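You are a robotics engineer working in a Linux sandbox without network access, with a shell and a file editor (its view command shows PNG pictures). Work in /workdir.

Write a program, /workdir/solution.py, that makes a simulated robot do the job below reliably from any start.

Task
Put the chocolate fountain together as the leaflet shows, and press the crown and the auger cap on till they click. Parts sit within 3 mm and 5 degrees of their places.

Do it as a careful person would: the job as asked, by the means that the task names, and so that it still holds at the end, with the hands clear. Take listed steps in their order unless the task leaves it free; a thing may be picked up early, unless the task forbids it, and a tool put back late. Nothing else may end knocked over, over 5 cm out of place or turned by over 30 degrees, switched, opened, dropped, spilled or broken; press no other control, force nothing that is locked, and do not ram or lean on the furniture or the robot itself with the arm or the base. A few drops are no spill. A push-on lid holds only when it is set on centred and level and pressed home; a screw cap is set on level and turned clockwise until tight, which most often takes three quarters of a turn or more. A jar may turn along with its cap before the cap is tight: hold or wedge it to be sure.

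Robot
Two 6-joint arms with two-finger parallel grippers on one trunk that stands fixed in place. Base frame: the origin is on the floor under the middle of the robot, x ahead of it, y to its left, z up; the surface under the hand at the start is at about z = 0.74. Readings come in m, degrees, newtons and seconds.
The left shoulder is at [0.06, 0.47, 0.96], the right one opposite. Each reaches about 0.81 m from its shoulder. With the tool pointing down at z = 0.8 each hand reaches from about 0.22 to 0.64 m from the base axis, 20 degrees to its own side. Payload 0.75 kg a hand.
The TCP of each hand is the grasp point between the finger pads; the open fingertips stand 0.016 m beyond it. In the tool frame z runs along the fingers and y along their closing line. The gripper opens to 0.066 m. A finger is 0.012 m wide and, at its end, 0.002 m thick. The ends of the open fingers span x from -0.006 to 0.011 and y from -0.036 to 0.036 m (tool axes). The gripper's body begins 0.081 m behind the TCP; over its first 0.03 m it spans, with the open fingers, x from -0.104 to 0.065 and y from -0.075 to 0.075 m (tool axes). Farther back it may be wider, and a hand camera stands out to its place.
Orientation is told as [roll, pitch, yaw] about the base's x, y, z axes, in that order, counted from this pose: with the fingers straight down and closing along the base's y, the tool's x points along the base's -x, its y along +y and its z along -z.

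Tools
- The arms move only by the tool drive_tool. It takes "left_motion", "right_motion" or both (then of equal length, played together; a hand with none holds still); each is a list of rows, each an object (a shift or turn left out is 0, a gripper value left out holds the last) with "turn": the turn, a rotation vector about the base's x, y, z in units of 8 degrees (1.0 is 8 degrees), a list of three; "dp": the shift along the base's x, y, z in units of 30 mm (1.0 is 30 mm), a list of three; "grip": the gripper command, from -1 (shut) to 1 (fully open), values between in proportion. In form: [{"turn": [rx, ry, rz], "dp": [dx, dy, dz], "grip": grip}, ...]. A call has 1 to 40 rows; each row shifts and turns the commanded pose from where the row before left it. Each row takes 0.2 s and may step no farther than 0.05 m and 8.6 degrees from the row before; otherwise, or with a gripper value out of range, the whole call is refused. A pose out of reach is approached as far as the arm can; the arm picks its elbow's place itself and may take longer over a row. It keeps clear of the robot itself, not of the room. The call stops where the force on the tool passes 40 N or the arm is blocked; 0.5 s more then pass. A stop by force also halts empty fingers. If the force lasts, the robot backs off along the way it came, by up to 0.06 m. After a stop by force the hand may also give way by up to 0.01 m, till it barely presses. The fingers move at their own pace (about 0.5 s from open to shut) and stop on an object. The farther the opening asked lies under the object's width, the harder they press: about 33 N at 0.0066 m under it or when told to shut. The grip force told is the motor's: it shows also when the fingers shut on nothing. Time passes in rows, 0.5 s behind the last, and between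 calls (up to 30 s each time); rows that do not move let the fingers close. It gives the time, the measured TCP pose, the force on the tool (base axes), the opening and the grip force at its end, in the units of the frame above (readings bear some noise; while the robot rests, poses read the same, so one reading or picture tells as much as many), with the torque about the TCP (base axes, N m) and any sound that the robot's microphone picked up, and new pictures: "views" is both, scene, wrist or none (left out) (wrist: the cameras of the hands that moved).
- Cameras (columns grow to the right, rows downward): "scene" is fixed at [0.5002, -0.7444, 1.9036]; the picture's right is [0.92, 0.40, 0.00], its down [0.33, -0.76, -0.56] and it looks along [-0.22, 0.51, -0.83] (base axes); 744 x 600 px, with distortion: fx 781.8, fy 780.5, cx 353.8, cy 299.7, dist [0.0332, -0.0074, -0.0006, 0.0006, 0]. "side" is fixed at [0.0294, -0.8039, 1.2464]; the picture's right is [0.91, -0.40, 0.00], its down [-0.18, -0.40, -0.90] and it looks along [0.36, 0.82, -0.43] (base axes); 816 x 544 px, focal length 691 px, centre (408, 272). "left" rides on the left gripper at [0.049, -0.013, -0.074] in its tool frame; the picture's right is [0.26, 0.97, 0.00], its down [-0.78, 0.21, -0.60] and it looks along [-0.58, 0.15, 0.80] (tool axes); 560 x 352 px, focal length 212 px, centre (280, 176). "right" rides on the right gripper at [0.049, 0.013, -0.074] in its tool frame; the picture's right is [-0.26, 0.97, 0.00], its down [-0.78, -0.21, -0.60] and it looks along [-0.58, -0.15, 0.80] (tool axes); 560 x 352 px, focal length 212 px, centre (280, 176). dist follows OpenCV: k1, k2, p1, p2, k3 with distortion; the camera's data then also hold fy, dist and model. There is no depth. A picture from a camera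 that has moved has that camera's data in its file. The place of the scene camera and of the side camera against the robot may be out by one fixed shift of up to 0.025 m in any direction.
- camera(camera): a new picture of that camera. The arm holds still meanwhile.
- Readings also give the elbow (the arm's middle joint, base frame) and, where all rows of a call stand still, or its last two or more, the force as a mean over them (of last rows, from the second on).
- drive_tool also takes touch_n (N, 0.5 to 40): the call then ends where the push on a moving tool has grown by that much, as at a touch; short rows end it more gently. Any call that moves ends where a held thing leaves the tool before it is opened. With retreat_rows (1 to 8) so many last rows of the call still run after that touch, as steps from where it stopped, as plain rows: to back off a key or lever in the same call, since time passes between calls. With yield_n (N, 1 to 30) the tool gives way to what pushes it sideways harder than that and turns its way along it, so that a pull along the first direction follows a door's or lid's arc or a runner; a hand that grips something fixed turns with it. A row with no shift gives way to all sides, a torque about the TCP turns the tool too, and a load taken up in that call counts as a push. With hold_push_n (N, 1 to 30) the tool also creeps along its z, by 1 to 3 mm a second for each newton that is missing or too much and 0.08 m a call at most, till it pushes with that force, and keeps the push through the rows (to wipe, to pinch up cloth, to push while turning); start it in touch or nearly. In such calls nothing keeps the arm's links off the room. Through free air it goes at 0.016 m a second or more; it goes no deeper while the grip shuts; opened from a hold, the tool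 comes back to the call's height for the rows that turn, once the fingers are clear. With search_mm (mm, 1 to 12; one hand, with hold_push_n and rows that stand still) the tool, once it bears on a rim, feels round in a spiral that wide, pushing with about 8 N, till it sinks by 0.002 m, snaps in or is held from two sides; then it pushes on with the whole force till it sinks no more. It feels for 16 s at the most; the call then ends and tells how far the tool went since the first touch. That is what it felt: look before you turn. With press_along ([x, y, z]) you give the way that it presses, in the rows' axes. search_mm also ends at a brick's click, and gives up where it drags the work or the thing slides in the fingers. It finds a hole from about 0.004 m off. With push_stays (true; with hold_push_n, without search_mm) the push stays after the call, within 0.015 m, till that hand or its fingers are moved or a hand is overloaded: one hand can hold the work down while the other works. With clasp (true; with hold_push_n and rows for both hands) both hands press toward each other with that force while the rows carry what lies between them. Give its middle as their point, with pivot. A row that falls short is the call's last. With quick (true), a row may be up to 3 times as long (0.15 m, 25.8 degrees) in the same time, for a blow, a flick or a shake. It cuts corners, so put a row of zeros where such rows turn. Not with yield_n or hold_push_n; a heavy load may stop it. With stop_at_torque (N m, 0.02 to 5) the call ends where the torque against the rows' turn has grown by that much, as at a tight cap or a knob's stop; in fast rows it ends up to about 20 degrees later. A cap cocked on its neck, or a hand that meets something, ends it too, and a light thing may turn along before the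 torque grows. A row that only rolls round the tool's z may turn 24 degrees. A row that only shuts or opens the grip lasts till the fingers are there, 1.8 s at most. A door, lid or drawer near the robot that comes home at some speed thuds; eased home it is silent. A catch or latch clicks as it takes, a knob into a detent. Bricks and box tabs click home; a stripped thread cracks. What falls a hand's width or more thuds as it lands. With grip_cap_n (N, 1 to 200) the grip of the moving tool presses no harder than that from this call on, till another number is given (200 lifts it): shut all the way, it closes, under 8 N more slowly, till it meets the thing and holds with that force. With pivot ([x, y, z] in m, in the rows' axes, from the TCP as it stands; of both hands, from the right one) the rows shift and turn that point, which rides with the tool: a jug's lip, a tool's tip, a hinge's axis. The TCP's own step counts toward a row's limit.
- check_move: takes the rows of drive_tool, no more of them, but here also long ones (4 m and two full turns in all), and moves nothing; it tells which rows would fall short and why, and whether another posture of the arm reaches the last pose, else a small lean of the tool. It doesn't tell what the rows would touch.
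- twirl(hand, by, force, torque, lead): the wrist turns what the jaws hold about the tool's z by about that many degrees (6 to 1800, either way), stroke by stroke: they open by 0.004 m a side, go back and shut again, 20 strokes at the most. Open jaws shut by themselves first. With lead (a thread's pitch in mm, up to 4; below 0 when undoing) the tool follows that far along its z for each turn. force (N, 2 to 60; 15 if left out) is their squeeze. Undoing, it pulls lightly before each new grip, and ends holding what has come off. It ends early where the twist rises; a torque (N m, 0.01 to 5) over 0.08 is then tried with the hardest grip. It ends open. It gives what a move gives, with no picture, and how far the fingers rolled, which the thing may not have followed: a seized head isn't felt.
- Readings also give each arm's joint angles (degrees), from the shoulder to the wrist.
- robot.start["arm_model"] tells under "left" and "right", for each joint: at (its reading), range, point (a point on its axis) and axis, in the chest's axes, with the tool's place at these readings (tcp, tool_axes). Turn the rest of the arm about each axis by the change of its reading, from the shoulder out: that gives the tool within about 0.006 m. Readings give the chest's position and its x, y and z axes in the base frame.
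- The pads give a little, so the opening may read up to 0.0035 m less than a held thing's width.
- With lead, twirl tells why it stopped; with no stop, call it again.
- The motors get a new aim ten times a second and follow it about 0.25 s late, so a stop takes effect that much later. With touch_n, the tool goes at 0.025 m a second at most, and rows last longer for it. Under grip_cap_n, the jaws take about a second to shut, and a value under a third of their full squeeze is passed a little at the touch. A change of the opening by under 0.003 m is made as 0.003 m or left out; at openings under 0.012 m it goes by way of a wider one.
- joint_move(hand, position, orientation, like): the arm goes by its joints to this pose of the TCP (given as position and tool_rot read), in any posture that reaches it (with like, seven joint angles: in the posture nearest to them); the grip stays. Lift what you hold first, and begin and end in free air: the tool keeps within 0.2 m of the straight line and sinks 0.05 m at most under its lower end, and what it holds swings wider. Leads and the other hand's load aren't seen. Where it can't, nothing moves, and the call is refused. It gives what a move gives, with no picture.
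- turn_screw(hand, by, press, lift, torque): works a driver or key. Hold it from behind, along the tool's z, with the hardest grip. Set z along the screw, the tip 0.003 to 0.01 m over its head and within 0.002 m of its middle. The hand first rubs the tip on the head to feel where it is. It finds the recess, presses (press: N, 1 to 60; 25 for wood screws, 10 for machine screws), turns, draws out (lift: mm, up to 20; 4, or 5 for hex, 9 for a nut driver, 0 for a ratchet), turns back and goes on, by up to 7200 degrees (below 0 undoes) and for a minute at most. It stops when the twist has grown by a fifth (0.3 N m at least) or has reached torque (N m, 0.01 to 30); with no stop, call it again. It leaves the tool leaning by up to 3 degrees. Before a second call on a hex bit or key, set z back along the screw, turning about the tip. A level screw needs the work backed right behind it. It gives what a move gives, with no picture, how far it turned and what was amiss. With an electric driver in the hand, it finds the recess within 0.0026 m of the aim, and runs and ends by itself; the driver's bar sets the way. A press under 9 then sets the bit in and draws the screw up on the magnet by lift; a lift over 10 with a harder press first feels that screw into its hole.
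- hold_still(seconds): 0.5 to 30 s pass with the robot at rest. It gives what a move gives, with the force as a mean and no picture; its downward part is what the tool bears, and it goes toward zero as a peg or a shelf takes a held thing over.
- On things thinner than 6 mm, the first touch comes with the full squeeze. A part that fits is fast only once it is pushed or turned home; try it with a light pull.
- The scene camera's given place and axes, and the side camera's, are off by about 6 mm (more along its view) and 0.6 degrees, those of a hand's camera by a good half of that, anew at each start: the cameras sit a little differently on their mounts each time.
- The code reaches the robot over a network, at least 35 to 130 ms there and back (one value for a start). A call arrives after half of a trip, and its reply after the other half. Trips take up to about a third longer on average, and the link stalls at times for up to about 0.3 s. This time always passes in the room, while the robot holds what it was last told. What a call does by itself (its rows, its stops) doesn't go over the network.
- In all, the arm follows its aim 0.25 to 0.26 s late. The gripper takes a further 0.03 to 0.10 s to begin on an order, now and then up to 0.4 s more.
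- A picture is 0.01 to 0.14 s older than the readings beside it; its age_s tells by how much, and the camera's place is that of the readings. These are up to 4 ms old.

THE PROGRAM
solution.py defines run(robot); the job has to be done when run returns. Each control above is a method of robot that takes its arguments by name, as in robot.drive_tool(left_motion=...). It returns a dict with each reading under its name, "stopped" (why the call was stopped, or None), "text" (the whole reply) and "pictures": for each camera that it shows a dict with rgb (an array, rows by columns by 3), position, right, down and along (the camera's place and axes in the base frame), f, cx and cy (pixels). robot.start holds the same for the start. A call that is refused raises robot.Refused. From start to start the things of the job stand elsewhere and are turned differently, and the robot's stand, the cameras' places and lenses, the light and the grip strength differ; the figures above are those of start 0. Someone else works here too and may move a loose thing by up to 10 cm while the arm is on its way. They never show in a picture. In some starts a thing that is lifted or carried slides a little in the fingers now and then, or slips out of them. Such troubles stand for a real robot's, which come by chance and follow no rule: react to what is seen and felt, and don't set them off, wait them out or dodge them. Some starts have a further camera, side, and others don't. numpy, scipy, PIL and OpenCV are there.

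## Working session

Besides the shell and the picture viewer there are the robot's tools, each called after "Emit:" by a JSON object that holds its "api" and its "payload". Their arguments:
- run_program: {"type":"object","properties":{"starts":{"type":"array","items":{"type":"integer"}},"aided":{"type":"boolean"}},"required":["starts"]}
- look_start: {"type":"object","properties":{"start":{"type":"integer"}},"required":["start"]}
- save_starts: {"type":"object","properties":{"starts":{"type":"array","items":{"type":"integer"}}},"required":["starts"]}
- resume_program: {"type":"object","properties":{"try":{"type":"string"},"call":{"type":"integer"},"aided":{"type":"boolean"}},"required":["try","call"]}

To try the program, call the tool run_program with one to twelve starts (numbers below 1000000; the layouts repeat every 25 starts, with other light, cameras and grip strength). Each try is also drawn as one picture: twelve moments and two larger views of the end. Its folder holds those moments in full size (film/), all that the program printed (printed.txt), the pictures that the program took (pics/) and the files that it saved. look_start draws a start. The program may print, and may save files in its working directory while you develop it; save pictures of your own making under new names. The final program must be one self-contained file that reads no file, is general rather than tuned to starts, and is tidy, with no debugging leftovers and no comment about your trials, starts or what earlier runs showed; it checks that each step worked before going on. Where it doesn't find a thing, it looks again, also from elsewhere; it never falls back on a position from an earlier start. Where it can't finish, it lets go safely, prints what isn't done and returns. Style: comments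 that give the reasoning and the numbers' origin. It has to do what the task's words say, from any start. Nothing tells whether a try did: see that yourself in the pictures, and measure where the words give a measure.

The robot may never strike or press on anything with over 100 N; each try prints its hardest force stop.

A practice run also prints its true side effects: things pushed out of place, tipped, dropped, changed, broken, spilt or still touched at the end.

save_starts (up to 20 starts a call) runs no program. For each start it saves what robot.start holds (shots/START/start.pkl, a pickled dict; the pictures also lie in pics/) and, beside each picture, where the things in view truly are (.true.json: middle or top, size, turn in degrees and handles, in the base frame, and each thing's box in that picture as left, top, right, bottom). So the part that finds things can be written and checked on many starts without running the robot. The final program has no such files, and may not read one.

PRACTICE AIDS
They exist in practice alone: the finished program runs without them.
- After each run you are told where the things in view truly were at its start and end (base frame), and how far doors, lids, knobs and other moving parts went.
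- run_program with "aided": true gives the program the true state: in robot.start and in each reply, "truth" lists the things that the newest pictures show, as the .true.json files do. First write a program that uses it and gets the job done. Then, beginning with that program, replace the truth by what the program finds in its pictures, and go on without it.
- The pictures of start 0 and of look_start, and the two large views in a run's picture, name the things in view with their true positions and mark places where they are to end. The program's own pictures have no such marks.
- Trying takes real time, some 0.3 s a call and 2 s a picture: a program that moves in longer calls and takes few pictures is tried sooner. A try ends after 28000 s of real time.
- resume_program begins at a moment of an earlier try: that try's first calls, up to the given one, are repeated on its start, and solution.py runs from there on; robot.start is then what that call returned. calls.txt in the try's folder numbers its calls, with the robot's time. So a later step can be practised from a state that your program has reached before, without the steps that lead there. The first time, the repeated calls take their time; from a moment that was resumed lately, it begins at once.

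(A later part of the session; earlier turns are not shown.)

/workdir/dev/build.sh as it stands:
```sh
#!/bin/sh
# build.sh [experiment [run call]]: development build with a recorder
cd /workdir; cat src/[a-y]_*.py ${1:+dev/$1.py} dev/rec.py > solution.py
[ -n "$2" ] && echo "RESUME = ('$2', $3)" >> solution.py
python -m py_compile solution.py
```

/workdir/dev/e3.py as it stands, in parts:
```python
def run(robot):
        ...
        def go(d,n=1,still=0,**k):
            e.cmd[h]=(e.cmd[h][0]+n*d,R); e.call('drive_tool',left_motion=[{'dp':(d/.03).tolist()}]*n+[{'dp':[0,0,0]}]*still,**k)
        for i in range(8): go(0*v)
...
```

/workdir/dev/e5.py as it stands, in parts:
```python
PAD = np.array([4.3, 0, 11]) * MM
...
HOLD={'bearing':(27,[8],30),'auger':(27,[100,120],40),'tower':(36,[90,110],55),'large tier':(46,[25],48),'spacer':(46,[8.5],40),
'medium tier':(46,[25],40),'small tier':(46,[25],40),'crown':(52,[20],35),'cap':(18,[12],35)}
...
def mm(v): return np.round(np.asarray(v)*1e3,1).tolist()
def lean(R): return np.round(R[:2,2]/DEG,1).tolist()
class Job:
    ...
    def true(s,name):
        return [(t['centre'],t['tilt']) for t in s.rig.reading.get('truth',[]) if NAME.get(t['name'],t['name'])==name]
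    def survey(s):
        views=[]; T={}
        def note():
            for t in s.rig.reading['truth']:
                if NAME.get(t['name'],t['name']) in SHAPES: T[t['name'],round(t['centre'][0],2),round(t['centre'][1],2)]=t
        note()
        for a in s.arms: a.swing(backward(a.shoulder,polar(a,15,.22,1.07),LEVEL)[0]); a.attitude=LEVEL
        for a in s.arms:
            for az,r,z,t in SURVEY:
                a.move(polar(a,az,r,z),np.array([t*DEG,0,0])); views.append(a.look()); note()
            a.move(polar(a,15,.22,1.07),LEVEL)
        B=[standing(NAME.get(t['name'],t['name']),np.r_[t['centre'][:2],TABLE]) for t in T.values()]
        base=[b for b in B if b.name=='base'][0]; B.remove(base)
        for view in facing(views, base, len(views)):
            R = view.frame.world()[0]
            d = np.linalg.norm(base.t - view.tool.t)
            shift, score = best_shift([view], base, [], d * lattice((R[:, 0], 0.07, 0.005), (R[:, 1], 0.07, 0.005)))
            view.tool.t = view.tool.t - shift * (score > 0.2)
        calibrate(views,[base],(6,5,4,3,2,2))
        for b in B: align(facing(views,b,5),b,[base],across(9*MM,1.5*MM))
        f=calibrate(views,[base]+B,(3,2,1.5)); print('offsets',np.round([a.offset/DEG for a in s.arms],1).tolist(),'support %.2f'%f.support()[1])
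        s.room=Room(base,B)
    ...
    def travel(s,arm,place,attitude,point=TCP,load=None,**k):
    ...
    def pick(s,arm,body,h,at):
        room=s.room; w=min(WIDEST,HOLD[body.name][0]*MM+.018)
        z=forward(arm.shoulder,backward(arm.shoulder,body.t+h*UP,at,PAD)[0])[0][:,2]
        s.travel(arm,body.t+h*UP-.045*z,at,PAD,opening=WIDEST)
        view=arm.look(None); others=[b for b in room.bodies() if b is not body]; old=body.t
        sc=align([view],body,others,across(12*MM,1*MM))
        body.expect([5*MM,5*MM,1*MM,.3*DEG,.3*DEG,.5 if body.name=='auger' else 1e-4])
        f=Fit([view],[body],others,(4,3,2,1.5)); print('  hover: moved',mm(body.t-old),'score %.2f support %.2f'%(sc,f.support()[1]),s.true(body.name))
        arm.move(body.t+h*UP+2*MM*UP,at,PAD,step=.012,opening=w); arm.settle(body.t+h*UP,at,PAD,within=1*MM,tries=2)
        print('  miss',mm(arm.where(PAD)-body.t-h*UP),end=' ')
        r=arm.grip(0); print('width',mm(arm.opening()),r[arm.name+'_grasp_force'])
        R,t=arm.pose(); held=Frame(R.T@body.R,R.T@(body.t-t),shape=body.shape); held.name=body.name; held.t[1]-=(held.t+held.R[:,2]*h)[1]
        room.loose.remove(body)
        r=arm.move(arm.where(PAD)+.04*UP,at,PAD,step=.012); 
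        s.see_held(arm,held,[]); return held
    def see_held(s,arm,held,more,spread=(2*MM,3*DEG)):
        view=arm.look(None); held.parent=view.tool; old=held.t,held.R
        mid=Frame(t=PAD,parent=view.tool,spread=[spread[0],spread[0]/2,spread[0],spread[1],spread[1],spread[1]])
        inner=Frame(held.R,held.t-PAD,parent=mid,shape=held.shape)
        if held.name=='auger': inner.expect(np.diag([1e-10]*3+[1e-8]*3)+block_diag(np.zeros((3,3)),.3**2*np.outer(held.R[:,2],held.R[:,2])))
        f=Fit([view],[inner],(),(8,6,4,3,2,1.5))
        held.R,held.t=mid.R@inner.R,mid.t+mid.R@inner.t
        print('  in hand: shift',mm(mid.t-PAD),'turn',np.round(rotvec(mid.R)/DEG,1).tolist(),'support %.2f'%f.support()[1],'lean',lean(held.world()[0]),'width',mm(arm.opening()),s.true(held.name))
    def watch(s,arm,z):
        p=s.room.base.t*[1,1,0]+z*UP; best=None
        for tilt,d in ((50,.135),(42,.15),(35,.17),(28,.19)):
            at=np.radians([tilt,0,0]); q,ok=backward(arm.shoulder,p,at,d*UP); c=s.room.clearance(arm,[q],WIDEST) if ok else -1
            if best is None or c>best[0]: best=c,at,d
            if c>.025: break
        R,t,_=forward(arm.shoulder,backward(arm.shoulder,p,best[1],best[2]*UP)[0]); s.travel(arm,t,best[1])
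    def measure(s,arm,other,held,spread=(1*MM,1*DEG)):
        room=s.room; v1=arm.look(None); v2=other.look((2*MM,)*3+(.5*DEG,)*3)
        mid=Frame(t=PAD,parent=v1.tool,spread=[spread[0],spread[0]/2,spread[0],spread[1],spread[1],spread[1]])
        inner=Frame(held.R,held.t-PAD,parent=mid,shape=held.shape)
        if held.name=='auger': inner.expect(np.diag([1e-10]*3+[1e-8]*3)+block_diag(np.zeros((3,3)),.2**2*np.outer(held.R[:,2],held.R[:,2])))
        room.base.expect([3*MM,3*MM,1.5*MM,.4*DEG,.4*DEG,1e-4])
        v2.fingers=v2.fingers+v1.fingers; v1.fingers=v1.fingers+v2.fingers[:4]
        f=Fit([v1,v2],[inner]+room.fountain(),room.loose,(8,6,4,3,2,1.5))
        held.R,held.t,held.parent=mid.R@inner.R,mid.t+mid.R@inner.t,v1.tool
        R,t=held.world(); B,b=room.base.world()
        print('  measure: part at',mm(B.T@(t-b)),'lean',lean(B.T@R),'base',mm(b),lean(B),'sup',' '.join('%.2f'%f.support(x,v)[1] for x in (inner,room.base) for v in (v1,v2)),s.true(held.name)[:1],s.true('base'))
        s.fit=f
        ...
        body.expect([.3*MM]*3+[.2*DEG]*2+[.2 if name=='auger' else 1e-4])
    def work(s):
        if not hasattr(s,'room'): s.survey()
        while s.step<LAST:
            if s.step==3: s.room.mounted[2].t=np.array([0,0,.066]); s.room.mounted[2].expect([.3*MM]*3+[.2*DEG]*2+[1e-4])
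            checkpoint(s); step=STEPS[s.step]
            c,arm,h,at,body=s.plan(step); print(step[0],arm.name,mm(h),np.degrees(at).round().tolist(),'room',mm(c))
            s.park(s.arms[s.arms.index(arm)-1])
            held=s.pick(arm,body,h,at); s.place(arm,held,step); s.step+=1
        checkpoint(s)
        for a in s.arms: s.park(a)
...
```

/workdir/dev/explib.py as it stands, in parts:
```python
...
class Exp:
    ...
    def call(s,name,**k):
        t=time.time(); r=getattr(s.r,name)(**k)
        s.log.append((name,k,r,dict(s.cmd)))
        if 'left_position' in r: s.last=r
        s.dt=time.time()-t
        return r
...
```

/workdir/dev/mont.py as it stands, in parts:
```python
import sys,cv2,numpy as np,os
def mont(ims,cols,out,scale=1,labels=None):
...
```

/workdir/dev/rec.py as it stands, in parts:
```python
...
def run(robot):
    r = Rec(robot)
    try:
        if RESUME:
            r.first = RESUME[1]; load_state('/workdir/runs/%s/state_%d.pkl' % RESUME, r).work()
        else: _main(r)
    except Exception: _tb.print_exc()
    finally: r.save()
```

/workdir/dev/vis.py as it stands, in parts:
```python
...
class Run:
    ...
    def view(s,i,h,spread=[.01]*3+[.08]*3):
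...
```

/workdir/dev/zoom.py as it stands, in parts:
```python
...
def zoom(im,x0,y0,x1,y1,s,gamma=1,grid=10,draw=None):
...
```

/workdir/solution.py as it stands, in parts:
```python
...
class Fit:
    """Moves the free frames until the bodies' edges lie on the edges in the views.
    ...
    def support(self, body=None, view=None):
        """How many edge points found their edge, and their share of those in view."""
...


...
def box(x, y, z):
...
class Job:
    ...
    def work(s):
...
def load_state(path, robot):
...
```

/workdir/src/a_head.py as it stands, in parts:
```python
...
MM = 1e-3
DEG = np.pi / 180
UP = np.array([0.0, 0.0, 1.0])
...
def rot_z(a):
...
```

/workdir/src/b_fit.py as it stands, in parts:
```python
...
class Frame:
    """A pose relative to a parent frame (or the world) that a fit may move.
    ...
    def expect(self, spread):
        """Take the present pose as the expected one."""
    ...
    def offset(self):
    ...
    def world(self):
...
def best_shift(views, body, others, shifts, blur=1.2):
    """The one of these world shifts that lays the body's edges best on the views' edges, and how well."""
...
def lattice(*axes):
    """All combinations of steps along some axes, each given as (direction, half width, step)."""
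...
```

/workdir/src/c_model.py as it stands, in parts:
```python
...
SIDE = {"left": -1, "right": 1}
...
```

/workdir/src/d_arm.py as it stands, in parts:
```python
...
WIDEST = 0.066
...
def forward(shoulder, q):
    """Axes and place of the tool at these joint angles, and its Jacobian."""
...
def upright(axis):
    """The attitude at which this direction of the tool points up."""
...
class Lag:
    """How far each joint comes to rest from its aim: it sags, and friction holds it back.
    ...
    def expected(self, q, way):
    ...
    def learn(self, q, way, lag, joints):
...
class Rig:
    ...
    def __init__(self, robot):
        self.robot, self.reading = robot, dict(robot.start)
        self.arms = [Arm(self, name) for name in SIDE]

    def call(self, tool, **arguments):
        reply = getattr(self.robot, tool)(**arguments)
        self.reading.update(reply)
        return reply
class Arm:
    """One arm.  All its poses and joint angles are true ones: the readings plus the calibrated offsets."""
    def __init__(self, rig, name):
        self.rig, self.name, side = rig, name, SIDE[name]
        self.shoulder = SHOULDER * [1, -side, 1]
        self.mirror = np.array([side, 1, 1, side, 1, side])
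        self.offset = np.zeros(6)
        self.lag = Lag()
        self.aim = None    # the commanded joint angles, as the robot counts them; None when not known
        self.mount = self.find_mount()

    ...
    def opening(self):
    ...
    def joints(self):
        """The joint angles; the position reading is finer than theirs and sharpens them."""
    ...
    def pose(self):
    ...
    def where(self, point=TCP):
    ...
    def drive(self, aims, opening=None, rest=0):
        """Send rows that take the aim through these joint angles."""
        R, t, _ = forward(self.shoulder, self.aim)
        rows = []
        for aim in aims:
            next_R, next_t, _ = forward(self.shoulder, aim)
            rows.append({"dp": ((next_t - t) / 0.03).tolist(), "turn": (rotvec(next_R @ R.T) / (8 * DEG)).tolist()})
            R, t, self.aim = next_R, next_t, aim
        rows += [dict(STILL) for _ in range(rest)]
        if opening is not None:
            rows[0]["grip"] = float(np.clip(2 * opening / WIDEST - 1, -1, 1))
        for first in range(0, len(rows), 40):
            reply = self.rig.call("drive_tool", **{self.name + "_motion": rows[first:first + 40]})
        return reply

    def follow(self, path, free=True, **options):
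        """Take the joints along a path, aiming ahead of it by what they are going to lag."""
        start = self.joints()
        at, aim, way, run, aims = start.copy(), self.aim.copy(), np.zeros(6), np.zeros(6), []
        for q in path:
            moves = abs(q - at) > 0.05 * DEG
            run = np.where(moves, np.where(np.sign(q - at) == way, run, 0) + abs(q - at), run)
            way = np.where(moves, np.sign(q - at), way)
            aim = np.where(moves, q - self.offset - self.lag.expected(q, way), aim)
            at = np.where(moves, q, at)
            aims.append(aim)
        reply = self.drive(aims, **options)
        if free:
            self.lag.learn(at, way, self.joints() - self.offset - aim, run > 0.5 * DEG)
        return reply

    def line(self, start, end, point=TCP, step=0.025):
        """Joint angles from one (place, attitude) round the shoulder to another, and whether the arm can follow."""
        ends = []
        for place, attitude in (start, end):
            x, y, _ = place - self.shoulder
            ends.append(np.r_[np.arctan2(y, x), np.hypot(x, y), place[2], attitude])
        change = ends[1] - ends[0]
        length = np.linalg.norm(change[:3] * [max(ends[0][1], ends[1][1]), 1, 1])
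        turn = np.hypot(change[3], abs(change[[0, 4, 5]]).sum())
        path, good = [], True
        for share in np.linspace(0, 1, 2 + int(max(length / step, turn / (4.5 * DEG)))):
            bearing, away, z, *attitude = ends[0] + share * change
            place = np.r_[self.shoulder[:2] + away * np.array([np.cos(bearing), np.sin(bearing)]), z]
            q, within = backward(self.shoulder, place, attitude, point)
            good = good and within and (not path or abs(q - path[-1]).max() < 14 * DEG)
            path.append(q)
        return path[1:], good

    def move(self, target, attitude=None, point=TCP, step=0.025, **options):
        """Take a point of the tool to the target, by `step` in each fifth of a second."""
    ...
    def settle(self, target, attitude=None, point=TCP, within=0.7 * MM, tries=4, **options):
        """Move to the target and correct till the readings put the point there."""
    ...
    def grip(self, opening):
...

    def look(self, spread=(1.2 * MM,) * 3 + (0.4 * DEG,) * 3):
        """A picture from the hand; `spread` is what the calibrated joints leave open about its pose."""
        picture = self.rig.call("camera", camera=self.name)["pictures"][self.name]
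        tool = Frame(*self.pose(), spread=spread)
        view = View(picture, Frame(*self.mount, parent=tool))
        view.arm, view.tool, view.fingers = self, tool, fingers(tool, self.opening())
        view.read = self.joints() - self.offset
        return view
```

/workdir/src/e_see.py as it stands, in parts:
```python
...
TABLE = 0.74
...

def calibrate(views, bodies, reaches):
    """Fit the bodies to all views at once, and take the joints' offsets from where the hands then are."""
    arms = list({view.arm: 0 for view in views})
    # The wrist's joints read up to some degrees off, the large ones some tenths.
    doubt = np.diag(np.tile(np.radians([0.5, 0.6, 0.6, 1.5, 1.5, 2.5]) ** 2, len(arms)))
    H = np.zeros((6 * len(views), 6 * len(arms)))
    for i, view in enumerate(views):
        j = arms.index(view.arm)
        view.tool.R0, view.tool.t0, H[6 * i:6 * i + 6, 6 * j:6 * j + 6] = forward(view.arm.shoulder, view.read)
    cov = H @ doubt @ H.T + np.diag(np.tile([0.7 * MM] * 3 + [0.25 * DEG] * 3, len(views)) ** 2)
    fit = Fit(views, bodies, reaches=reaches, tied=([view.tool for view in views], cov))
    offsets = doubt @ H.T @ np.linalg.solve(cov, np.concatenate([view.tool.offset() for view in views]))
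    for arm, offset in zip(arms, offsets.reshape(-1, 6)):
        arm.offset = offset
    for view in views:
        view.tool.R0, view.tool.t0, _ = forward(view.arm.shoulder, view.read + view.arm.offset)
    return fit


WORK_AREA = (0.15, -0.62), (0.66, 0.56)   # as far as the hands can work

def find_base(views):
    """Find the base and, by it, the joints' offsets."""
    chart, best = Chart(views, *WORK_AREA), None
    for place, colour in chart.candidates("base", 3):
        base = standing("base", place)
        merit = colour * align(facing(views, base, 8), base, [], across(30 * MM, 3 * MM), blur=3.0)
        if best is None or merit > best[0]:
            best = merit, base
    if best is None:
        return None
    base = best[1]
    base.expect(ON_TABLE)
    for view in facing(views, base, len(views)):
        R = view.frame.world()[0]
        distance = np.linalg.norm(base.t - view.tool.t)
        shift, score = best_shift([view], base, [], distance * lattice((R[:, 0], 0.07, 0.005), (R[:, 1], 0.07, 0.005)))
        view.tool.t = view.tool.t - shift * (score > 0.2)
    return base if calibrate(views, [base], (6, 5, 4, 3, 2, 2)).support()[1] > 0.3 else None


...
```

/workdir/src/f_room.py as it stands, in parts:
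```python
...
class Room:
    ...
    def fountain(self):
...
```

```bash
cd /workdir/dev; cat > t2.py <<'E'
from vis import *
L=pickle.load(open('/workdir/runs/007_start3/log.pkl','rb'))
p0=None; c=np.zeros(3); a=np.arctan2(-.47,.3); u=np.array([np.cos(a),np.sin(a),0]); v=np.cross(UP,u); B=np.array([u,v,UP])
out=[]
for l in L[1:]:
    n,k,r=l[:3]
    if n!='drive_tool': p0=np.array(r['left_position']); continue
    c=c+sum(np.array(x['dp'])*.03 for x in k['left_motion'])
    out.append('%s>%s'%((B@c*1e3).round(1)[1:],(B@(r['left_position']-p0)*1e3).round(1)))
print(' '.join(out).replace('  ',' '))
E
python t2.py
```

```text
[0. 0.]>[ 0.  0.2 -0.2] [0. 0.]>[ 0.  0.2 -0.3] [0. 0.]>[-0.1 0.3 -0.4] [0. 0.]>[-0.1 0.3 -0.5] [0. 0.]>[-0.1 0.2 -0.8] [0. 0.]>[-0.2 0.5 -0.8] [0. 0.]>[-0.2 0.5 -0.8] [0. 0.]>[-0.3 0.5 -0.8] [0.1 0. ]>[-0.2 0.6 -0.8] [0.2 0. ]>[-0.2 0.7 -0.8] [0.3 0. ]>[-0.3 0.8 -0.8] [0.4 0. ]>[-0.4 0.7 -0.8] [0.5 0. ]>[-0.5 0.7 -0.9] [0.6 0. ]>[-0.5 0.7 -0.9] [0.7 0. ]>[-0.5 0.8 -0.9] [0.8 0. ]>[-0.5 0.8 -0.9] [0.9 0. ]>[-0.6 0.9 -0.8] [1. 0.]>[-0.6 0.9 -0.8] [1.1 0. ]>[-0.6 0.9 -0.8] [1.2 0. ]>[-0.7 0.9 -0.7] [1.3 0. ]>[-0.7 1. -0.7] [1.4 0. ]>[-0.6 2. -0.5] [1.5 0. ]>[-0.7 2. -0.5] [1.9 0. ]>[-0.7 2.1 -0.6] [2.3 0. ]>[-0.8 2.1 -0.6] [2.7 0. ]>[-0.8 2.1 -0.6] [3.1 0. ]>[-0.7 2.7 -0.6] [3.5 0. ]>[-0.7 2.7 -0.5] [3.9 0. ]>[-1.  4.4 -0.4] [4.3 0. ]>[-1.  4.4 -0.4] [4.7 0. ]>[-0.9 4.5 -0.3] [5.1 0. ]>[-0.9 4.5 -0.2] [5.5 0. ]>[-0.9 4.5 -0.1] [5.9 0. ]>[-1.  5.7 -0.3] [6.3 0. ]>[-1.1 6.2 -0.2] [6.7 0. ]>[-1.2 6.3 -0.2] [7.1 0. ]>[-1.2 6.3 -0.2] [7.5 0. ]>[-0.9 7.3 -0.3] [9.5 0. ]>[-1.1 10. -0.4] [11.5 0. ]>[-1.3 11.2 -0.5] [13.5 0. ]>[-1.3 14. -0.4] [15.5 0. ]>[-1.6 15.9 -0.5] [17.5 0. ]>[-1.4 17.3 -0.3] [19.5 0. ]>[-1.8 18.9 -0.3] [21.5 0. ]>[-1.6 21.1 -0.3] [23.5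 0. ]>[-1.7 23.7 -0.3] [25.5 0. ]>[-1.9 25.5 -0.3] [27.5 0. ]>[-2. 27.6 -0.3] [25.5 0. ]>[-2. 27.6 -0.2] [23.5 0. ]>[-1.9 26.5 0. ] [21.5 0. ]>[-1.6 24.4 0.2] [19.5 0. ]>[-1.9 22.9 -0.1] [17.5 0. ]>[-1.6 20.4 0.4] [15.5 0. ]>[-1.3 18.9 0.4] [13.5 0. ]>[-1.3 16.  0.5] [11.5 0. ]>[-1. 13.9 0.6] [9.5 0. ]>[-1.1 12.2 0.6] [7.5 0. ]>[-1.  9.9 0.6] [ 7.5 -1. ]>[-1.  9.9 0.7] [ 7.5 -2. ]>[-0.7 9.8 0.8] [ 7.5 -3. ]>[-0.4 9.9 1.1] [ 7.5 -4. ]>[-0.1 9.8 1.3] [ 7.5 -5. ]>[0.1 9.8 0.1] [ 7.5 -6. ]>[ 0.3 9.3 -0.3] [ 7.5 -7. ]>[ 0.4 9.1 -0.6] [ 7.5 -8. ]>[ 0.2 9.2 -1.5] [ 7.5 -9. ]>[-0.2 9.3 -3.8] [ 7.5 -10. ]>[-0.2 9.3 -4. ] [ 7.5 -11. ]>[ 0.1 9.3 -3.8] [ 7.5 -12. ]>[-0.1 9.3 -4.7] [ 7.5 -13. ]>[ 0.3 9.3 -5.2] [ 7.5 -14. ]>[ 0.  9.1 -7. ] [ 7.5 -15. ]>[ 0.2 9.2 -7.6] [ 7.5 -24. ]>[ 0.6  9.3 -16.3] [ 7.5 -33. ]>[ -0.7  9.3 -24.9] [ 7.5 -42. ]>[ 0.1  9.2 -33.4] [ 7.5 -51. ]>[ -0.7  9.3 -42.5] [ 7.5 -60. ]>[ -0.3  9. -51.2] [ 7.5 -69. ]>[ -0.3  9.2 -60.7] [ 7.5 -78. ]>[ -0.8  9.2 -70.9] [ 7.5 -87. ]>[ -1.  9.1 -79.2] [ 7.5 -96. ]>[ -1.3  9. -88.3] [  7.5 -105. ]>[ -0.8  9.1 -96.9]
```

```bash
cd /workdir/dev; cat > play.py <<'E'
"""offline replay of the present build against a logged try: play(run, call) -> job, with FITS collected"""
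import sys,glob,pickle,json,os
sys.path.insert(0,'/workdir/dev')
exec(compile(open(os.environ.get('SOL','/workdir/solution.py')).read(),'solution.py','exec'))
from zoom import zoom
from mont import mont
np.set_printoptions(suppress=True,linewidth=200)
def bgr(v): return (v.rgb[:,:,::-1]*255).astype(np.uint8)
def overlay(fit,view,s=3,box=None,gamma=.8,bodies=None,pad=12):
    d=[];P=[]
    for m in fit.matches:
        if m['view'] is view and (bodies is None or m['body'] in bodies):
            ok=m['clear']*np.exp(-(m.get('rest',m['offset'])/.8)**2); px=m['pixels']
            d+=[(p,(0,255,0) if o>.5 else (0,255,255) if o>.15 else (0,0,255)) for p,o in zip(px,ok)]; P.append(px)
    if box is None:
        if not P: return bgr(view)
        P=np.vstack(P); box=np.r_[np.maximum(P.min(0)-pad,0),np.minimum(P.max(0)+pad,view.size)].astype(int)
    if s>20: s=min(8,s/max(box[2]-box[0],box[3]-box[1]))
    return zoom(bgr(view),*box,s,gamma,0,d)
def unpack(r):
    r=dict(r)
    if r.get('pictures'): r['pictures']={k:dict(p,rgb=cv2.imdecode(p['rgb'],1)) for k,p in r['pictures'].items()}
    return r
class Done(BaseException): pass
def rundir(name): return sorted(glob.glob(f'/workdir/runs/{name}*' if '_' not in name else f'/workdir/runs/{name}'))[-1]
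def log(name): return pickle.load(open(rundir(name)+'/log.pkl','rb'))
class Tape:
    Refused=RuntimeError
    def __init__(s,name,call=0,last=1e9):
        s.dir=rundir(name); s.L=log(name); first=min([int(f.split('_')[-1][:-4]) for f in glob.glob(s.dir+'/state_*.pkl')]+[1e9]) if 'RESUME = (' in open(s.dir+'/solution.py').read() else 0
        s.first=first; s.i=call-first; s.start=unpack(s.L[0][2]); s.last=last-first
    def __getattr__(s,n):
        def f(**k):
            if s.i+1>=len(s.L) or s.i>=s.last: raise Done
            if n!='camera':
                if s.L[s.i+1][0]=='camera': return {'stopped':None,'text':'',**{a:b for l in s.L[max(0,s.i-3):s.i+1] for a,b in l[2].items() if a!='pictures'}}
                s.i+=1; return unpack(s.L[s.i][2])
            r={}
            while True:
                s.i+=1
                if s.i>=len(s.L): raise Done
                r.update(s.L[s.i][2])
                if s.L[s.i][0]=='camera' and s.L[s.i][1]==k: return unpack(r)
        return f
FITS=[]; _init=Fit.__init__
def _hook(self,*a,**k):
    _init(self,*a,**k); FITS.append(self)
    if 'TAPE' in globals(): self.call=TAPE.i+TAPE.first
Fit.__init__=_hook
def play(name,call=0,last=1e9,prep=None):
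    global TAPE; TAPE=t=Tape(name,call,last); job=None
    try:
        job=load_state(f'{t.dir}/state_{call}.pkl',t) if call else Job(t)
        if prep: prep(job)
        job.work()
    except Done: pass
    return job
def show(fits,cols=2,s=760,out='/workdir/pics/m.png',**k):
    mont([overlay(f,v,s,**k) for f in fits for v in f.views],cols,out,1,[f'{getattr(f,"call","")} {getattr(getattr(v,"arm",0),"name","")} {f.support(None,v)[1]:.2f}' for f in fits for v in f.views])
E
cat > t3.py <<'E'
from play import *
play('011',137,173); show([FITS[4],FITS[5]])
E
python t3.py | cut -c1-150 | grep meas
```

```text
  measure: part at [-0.3, -0.4, 272.6] lean [-0.0, 0.3] base [458.3, -62.5, 741.6] [0.1, -0.1] sup 0.58 0.63 0.00 0.80 [([0.459, -0.06, 1.028], 1)] [(
  measure: part at [-0.1, -1.3, 238.6] lean [-0.1, 0.3] base [457.5, -62.9, 740.9] [0.3, -0.0] sup 0.58 0.70 0.00 0.78 [([0.459, -0.061, 0.993], 1)] [
  measure: part at [-0.4, 0.8, 238.8] lean [-0.1, 0.3] base [457.8, -64.2, 739.6] [0.5, -0.0] sup 0.59 0.67 0.00 0.72 [([0.46, -0.061, 0.992], 1)] [([
  measure: part at [0.8, -0.5, 237.1] lean [-1.1, -0.7] base [458.2, -63.5, 738.9] [0.6, 0.2] sup 0.61 0.65 0.00 0.71 [([0.462, -0.061, 0.99], 2)] [([
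```

View /workdir/pics/m.png

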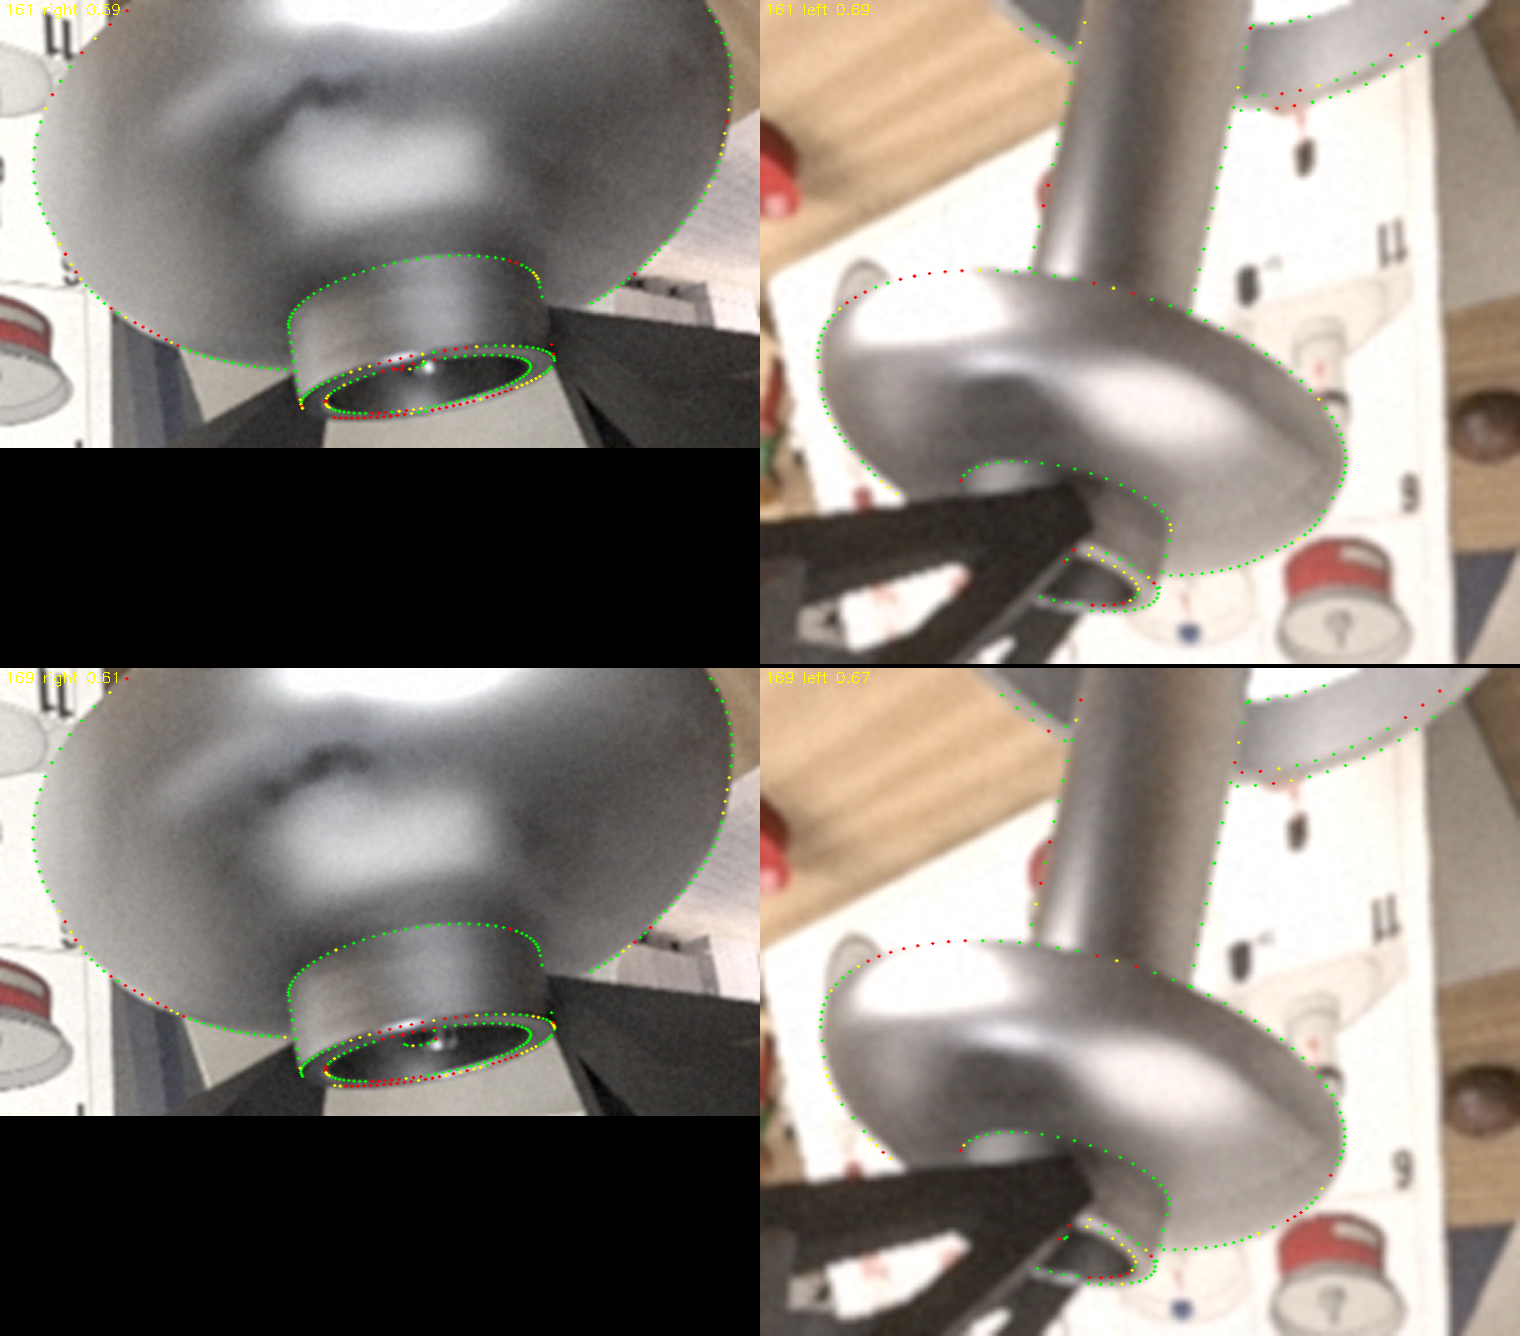

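```bash
cd /workdir; python - <<'E'
p='/workdir/src/d_arm.py'; s=open(p).read()
a=s.index('    def follow(self'); b=s.index('    def line(self')
s=s[:a]+'''    def follow(self, path, **options):
        """Take the joints through free air, aiming ahead of the path by what they are going to lag."""
        at, aim, run, aims = self.joints(), self.aim, np.zeros(6), []
        for q in path:
            moves, way = abs(q - at) > 0.05 * DEG, np.sign(q - at)
            run = np.where(moves, np.where(way == self.way, run, 0) + abs(q - at), run)
            self.way, at = np.where(moves, way, self.way), np.where(moves, q, at)
            aim = np.where(moves, q - self.offset - self.lag.expected(q, self.way), aim)
            aims.append(aim)
        reply = self.drive(aims, **options)
        self.lag.learn(at, self.way, self.joints() - self.offset - aim, run > 0.5 * DEG)
        return reply

    def nudge(self, change, rows=1):
        """Turn the joints on by small angles; one that reverses gets its friction's play on top."""
        q, moves = self.joints(), abs(change) > 0.03 * DEG
        way = np.where(moves, np.sign(change), self.way)
        play = self.lag.expected(q, self.way) - self.lag.expected(q, way)
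        sag = self.lag.expected(q, way) - self.lag.expected(q + change, way)
        self.way = way
        return self.drive(self.aim + play + np.outer(np.arange(1, rows + 1) / rows, moves * (change + sag)), rest=1)

    def rates(self, point):
        """How a point of the tool shifts, and how the tool turns, with each joint."""
        R, _, J = forward(self.shoulder, self.joints())
        return J[:3] + np.cross(J[3:].T, R @ point).T, J[3:]

    def shift(self, by, point, turn=(0, 0, 0)):
        """Shift a point of the tool a short way, with as few joints stirring as can be."""
        shifts, turns = self.rates(point)
        # The turn about the upright is left free, as the parts are round.
        A = np.vstack([shifts, 0.2 * turns[:2], 1e-3 * np.diag([1, 1, 1, 5, 1, 1])])
        change = np.linalg.lstsq(A, np.r_[by, 0.2 * np.asarray(turn)[:2], np.zeros(6)], rcond=None)[0]
        return self.nudge(change, 1 + int(np.linalg.norm(by) / (5 * MM)))

    def trim(self, target, point, within=0.3 * MM, tries=4):
        """Bring a point over the target with the wrist alone: the large joints go by steps of a millimetre."""
        for _ in range(tries):
            miss = (target - self.where(point))[:2]
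            if np.linalg.norm(miss) < within:
                break
            shifts, turns = self.rates(point)
            A = np.vstack([shifts[:2, 3:], 0.02 * turns[:2, 3:], 0.01 * np.eye(3)])
            change = np.linalg.lstsq(A, np.r_[miss, np.zeros(5)], rcond=None)[0]
            self.nudge(np.r_[0, 0, 0, np.clip(change, -1.2 * DEG, 1.2 * DEG)])

'''+s[b:]
s=s.replace("        self.lag = Lag()\n","        self.lag, self.way = Lag(), np.zeros(6)   # way: the sense in which each joint last turned\n        self.attitude, self.seen_at = None, None\n")
s=s.replace('''    def look(self, spread=(1.2 * MM,) * 3 + (0.4 * DEG,) * 3):
        """A picture from the hand; `spread` is what the calibrated joints leave open about its pose."""''','''    def look(self):
        """A picture from the hand."""''')
s=s.replace("tool = Frame(*self.pose(), spread=spread)","tool = Frame(*self.pose())")
s=s.replace('''        self.arms = [Arm(self, name) for name in SIDE]
''','''        self.arms = [Arm(self, name) for name in SIDE]
        # The covariance of the joints' offsets and of the base's place.  The wrist's joints
        # read up to some degrees off, the large ones some tenths.
        self.doubt = np.diag(np.r_[np.tile(np.radians([0.6, 0.6, 0.6, 1.5, 1.5, 2.5]), 2), 0.01, 0.01, 0.001] ** 2)
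''')
open(p,'w').write(s)

p='/workdir/src/e_see.py'; s=open(p).read()
a=s.index('def calibrate('); b=s.index('WORK_AREA =')
s=s[:a]+'''class Calibration(Fit):
    """A fit in which the hands' poses err as the joints' offsets do: one step of a Kalman filter.

    `scatter` is how far each view's pose may be off beyond that (shift, turn).
    """

    def __init__(self, views, base, bodies, blocks, reaches, scatter):
        self.rig = views[0].arm.rig
        self.H = np.zeros((6 * len(views) + 6, 15))
        self.H[-6:-3, 12:] = np.eye(3)
        for i, view in enumerate(views):
            j = 6 * self.rig.arms.index(view.arm)
            view.tool.R0, view.tool.t0, J = forward(view.arm.shoulder, view.read + view.arm.offset)
            self.H[6 * i:6 * i + 6, j:j + 6] = J
        noise = np.r_[np.tile(np.repeat(scatter, 3), len(views)), [0.01 * MM] * 3, [0.01 * DEG] * 3]
        self.expected = self.H @ self.rig.doubt @ self.H.T + np.diag(noise ** 2)
        super().__init__(views, bodies, blocks, reaches, ([view.tool for view in views] + [base], self.expected))

    def accept(self):
        """Take over what the fit has shown of the offsets and the base."""
        n = len(self.expected)
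        gain = self.rig.doubt @ self.H.T @ np.linalg.inv(self.expected)
        change = gain @ np.concatenate([frame.offset() for frame in self.free[:n // 6]])
        self.rig.doubt = self.rig.doubt - gain @ (self.expected - self.cov[:n, :n]) @ gain.T
        for arm, more in zip(self.rig.arms, change[:12].reshape(2, 6)):
            arm.offset = arm.offset + more
        self.free[n // 6 - 1].expect(None)


FAR_VIEWS, NEAR_VIEWS = (0.7 * MM, 0.25 * DEG), (0.12 * MM, 0.06 * DEG)
'''+s[b:]
s=s.replace("return base if calibrate(views, [base], (6, 5, 4, 3, 2, 2)).support()[1] > 0.3 else None","return base if Calibration(views, base, [base], [], (6, 5, 4, 3, 2, 2), FAR_VIEWS).support()[1] > 0.3 else None")
open(p,'w').write(s)

p='dev/e5.py'; s=open(p).read()
s=s.replace("calibrate(views,[base],(6,5,4,3,2,2))","Calibration(views,base,[base],[],(6,5,4,3,2,2),FAR_VIEWS)")
s=s.replace("f=calibrate(views,[base]+B,(3,2,1.5));","f=Calibration(views,base,[base]+B,[],(4,3,2,2,1.5),FAR_VIEWS); f.accept();")
s=s.replace("arm.look(None)","arm.look()")
a=s.index("    def see_held"); b=s.index("    def watch")
s=s[:a]+'''    def loosen(s,held,shift,turn):
        A=np.eye(6); A[:3,3:]=np.cross(np.eye(3),held.t-PAD).T
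        cov=A@np.diag(np.r_[shift,shift/2,shift,[turn]*3]**2)@A.T
        if held.name=='auger': cov[3:,3:]+=.2**2*np.outer(held.R[:,2],held.R[:,2])
        held.expect(cov)
    def see_held(s,arm,held,more):
        view=arm.look(); held.parent=view.tool; s.loosen(held,2*MM,3*DEG)
        f=Fit([view],[held],(),(8,6,4,3,2,1.5))
        print('  in hand: shift',mm(held.t-held.t0),'support %.2f'%f.support()[1],'lean',lean(held.world()[0]),'width',mm(arm.opening()),s.true(held.name))
    def observe(s,bodies,held=None,holder=None,reaches=(8,6,4,3,2,1.5),views=None):
        room=s.room; views=views or [a.look() for a in s.arms]
        for i,(a,v) in enumerate(zip(s.arms,views)):
            far=1 if a.seen_at is None else min(1,np.linalg.norm(v.read-a.seen_at)/.5)
            s.rig.doubt[6*i:6*i+6,6*i:6*i+6]+=np.diag(np.radians([.06,.1,.1,.25,.25,.25])**2)*(far+.05); a.seen_at=v.read
            if a is holder: held.parent=v.tool
        s.rig.doubt[12:14,12:14]+=np.eye(2)*(.2*MM)**2
        both=views[0].fingers+views[1].fingers
        for v in views: v.fingers=both
        old=[a.offset for a in s.arms]
        f=Calibration(views,room.base,bodies,room.loose,reaches,NEAR_VIEWS); f.accept(); s.fit=f; f.moved=[v.tool.offset() for v in views]
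        return f
'''+s[b:]
a=s.index("    def measure"); b=s.index("    def work")
s=s[:a]+'''    def measure(s,arm,held,spread=(1*MM,1*DEG)):
        room=s.room; s.loosen(held,*spread)
        f=s.observe([held]+room.fountain(),held,arm)
        R,t=held.world(); B,b=room.base.world(); T=s.true(held.name); Tb=s.true('base')
        tr=min([(np.linalg.norm(np.subtract(c,t)),mm(np.subtract(c,Tb[0][0])+[0,0,.051]-R[:,2]*held.shape.height/2),k) for c,k in T])[1:] if T and Tb else ''
        print('  see',mm(B.T@(t-b)),lean(B.T@R),'true',*tr,'inn',*[mm(m[:3]) for m in f.moved],'sup',' '.join('%.2f'%f.support(x,v)[1] for x in (held,room.base) for v in f.views))
    def place(s,arm,held,step):
        name,seat,over,mouth=step; room=s.room; other=s.arms[s.arms.index(arm)-1]
        def att(): return np.array(upright(held.R[:,2]))
        def axis(z):
            guide=room.mounted[1 if name in('tower','crown','cap') else 2].world()[1] if len(room.mounted)>1 else room.base.t
            return np.r_[guide[:2],room.base.t[2]+z*MM]
        def height(): return (arm.where(held.t)[2]-room.base.t[2])/MM
        def sink(z):
            r=arm.shift((z-height())*MM*UP,held.t); e=arm.where(held.t)-axis(z)
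            print('  z %.0f'%z,mm(e),r['stopped'] or '',r.get('sound',''),end=''); return e[2]
        held.parent=None
        s.travel(arm,axis(over+12),att(),held.t,load=held)
        s.watch(other,TABLE+mouth*MM)
        s.measure(arm,held,(1.5*MM,2*DEG))
        for attempt in range(4):
            if over>mouth+5 and not attempt: arm.move(axis(over+8),att(),held.t)
            arm.settle(axis(mouth+11),att(),held.t,within=1.2*MM,tries=3,step=.008)
            arm.shift((mouth+4-height())*MM*UP,held.t); arm.trim(axis(0),held.t,.6*MM,2)
            s.measure(arm,held,(.7*MM,.7*DEG))
            arm.trim(axis(0),held.t); print('  trimmed',mm(arm.where(held.t)-axis(mouth+4)),end='')
            if sink(mouth-5)<3*MM: break
            print(); s.measure(arm,held)
        else: raise SystemExit
        stalls=0
        while stalls<2:
            z=max(height()-14,seat-4)
            short=sink(z)
            if height()<seat+1.5: break
            if short>4*MM:
                stalls+=1; print(); s.measure(arm,held)
                if stalls<2: z=height(); arm.settle(axis(z+8),att(),held.t,within=1.2*MM,tries=2,step=.008); arm.trim(axis(0),held.t,.5*MM,2)
            else: arm.trim(axis(0),held.t,1*MM,1)
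        print(); s.measure(arm,held,(1.5*MM,2*DEG))
        R,t=held.world(); B,b=room.base.world()
        arm.grip(min(WIDEST,HOLD[name][0]*MM+.016))
        arm.move(arm.where()-.05*arm.pose()[0][:,2],step=.012)
        body=Frame(B.T@R,B.T@(t-b),parent=room.base,shape=held.shape); body.name=name
        views=[a.look() for a in s.arms]
        body.t=body.t+best_shift(views,body,room.fountain(),lattice((B[:,2],25*MM,MM),(B[:,0],2*MM,MM),(B[:,1],2*MM,MM)))[0]
        body.expect([1*MM,1*MM,3*MM,2*DEG,2*DEG,.3 if name=='auger' else 1e-4]); room.mounted.append(body)
        f=s.observe(room.fountain(),views=views,reaches=(6,4,3,2,1.5))
        print('  mounted',mm(body.t),lean(body.R),'sup %.2f'%f.support(body)[1],s.true(name),s.true('base'))
        body.R=rot_z(np.arctan2(body.R[1,0],body.R[0,0])); t=body.t; body.t=t*[0,0,1]
        body.expect([.3*MM]*3+[.15*DEG]*2+[.2 if name=='auger' else 1e-4])
'''+s[b:]
s=s.replace("            if s.step==3: s.room.mounted[2].t=np.array([0,0,.066]); s.room.mounted[2].expect([.3*MM]*3+[.2*DEG]*2+[1e-4])\n","")
s=s.replace("LAST=10","LAST=8")
open(p,'w').write(s)
E
sed -i 's/except Exception: _tb/except (Exception, SystemExit): _tb/' dev/rec.py
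sh dev/build.sh e5
```

```text
(no output)
```

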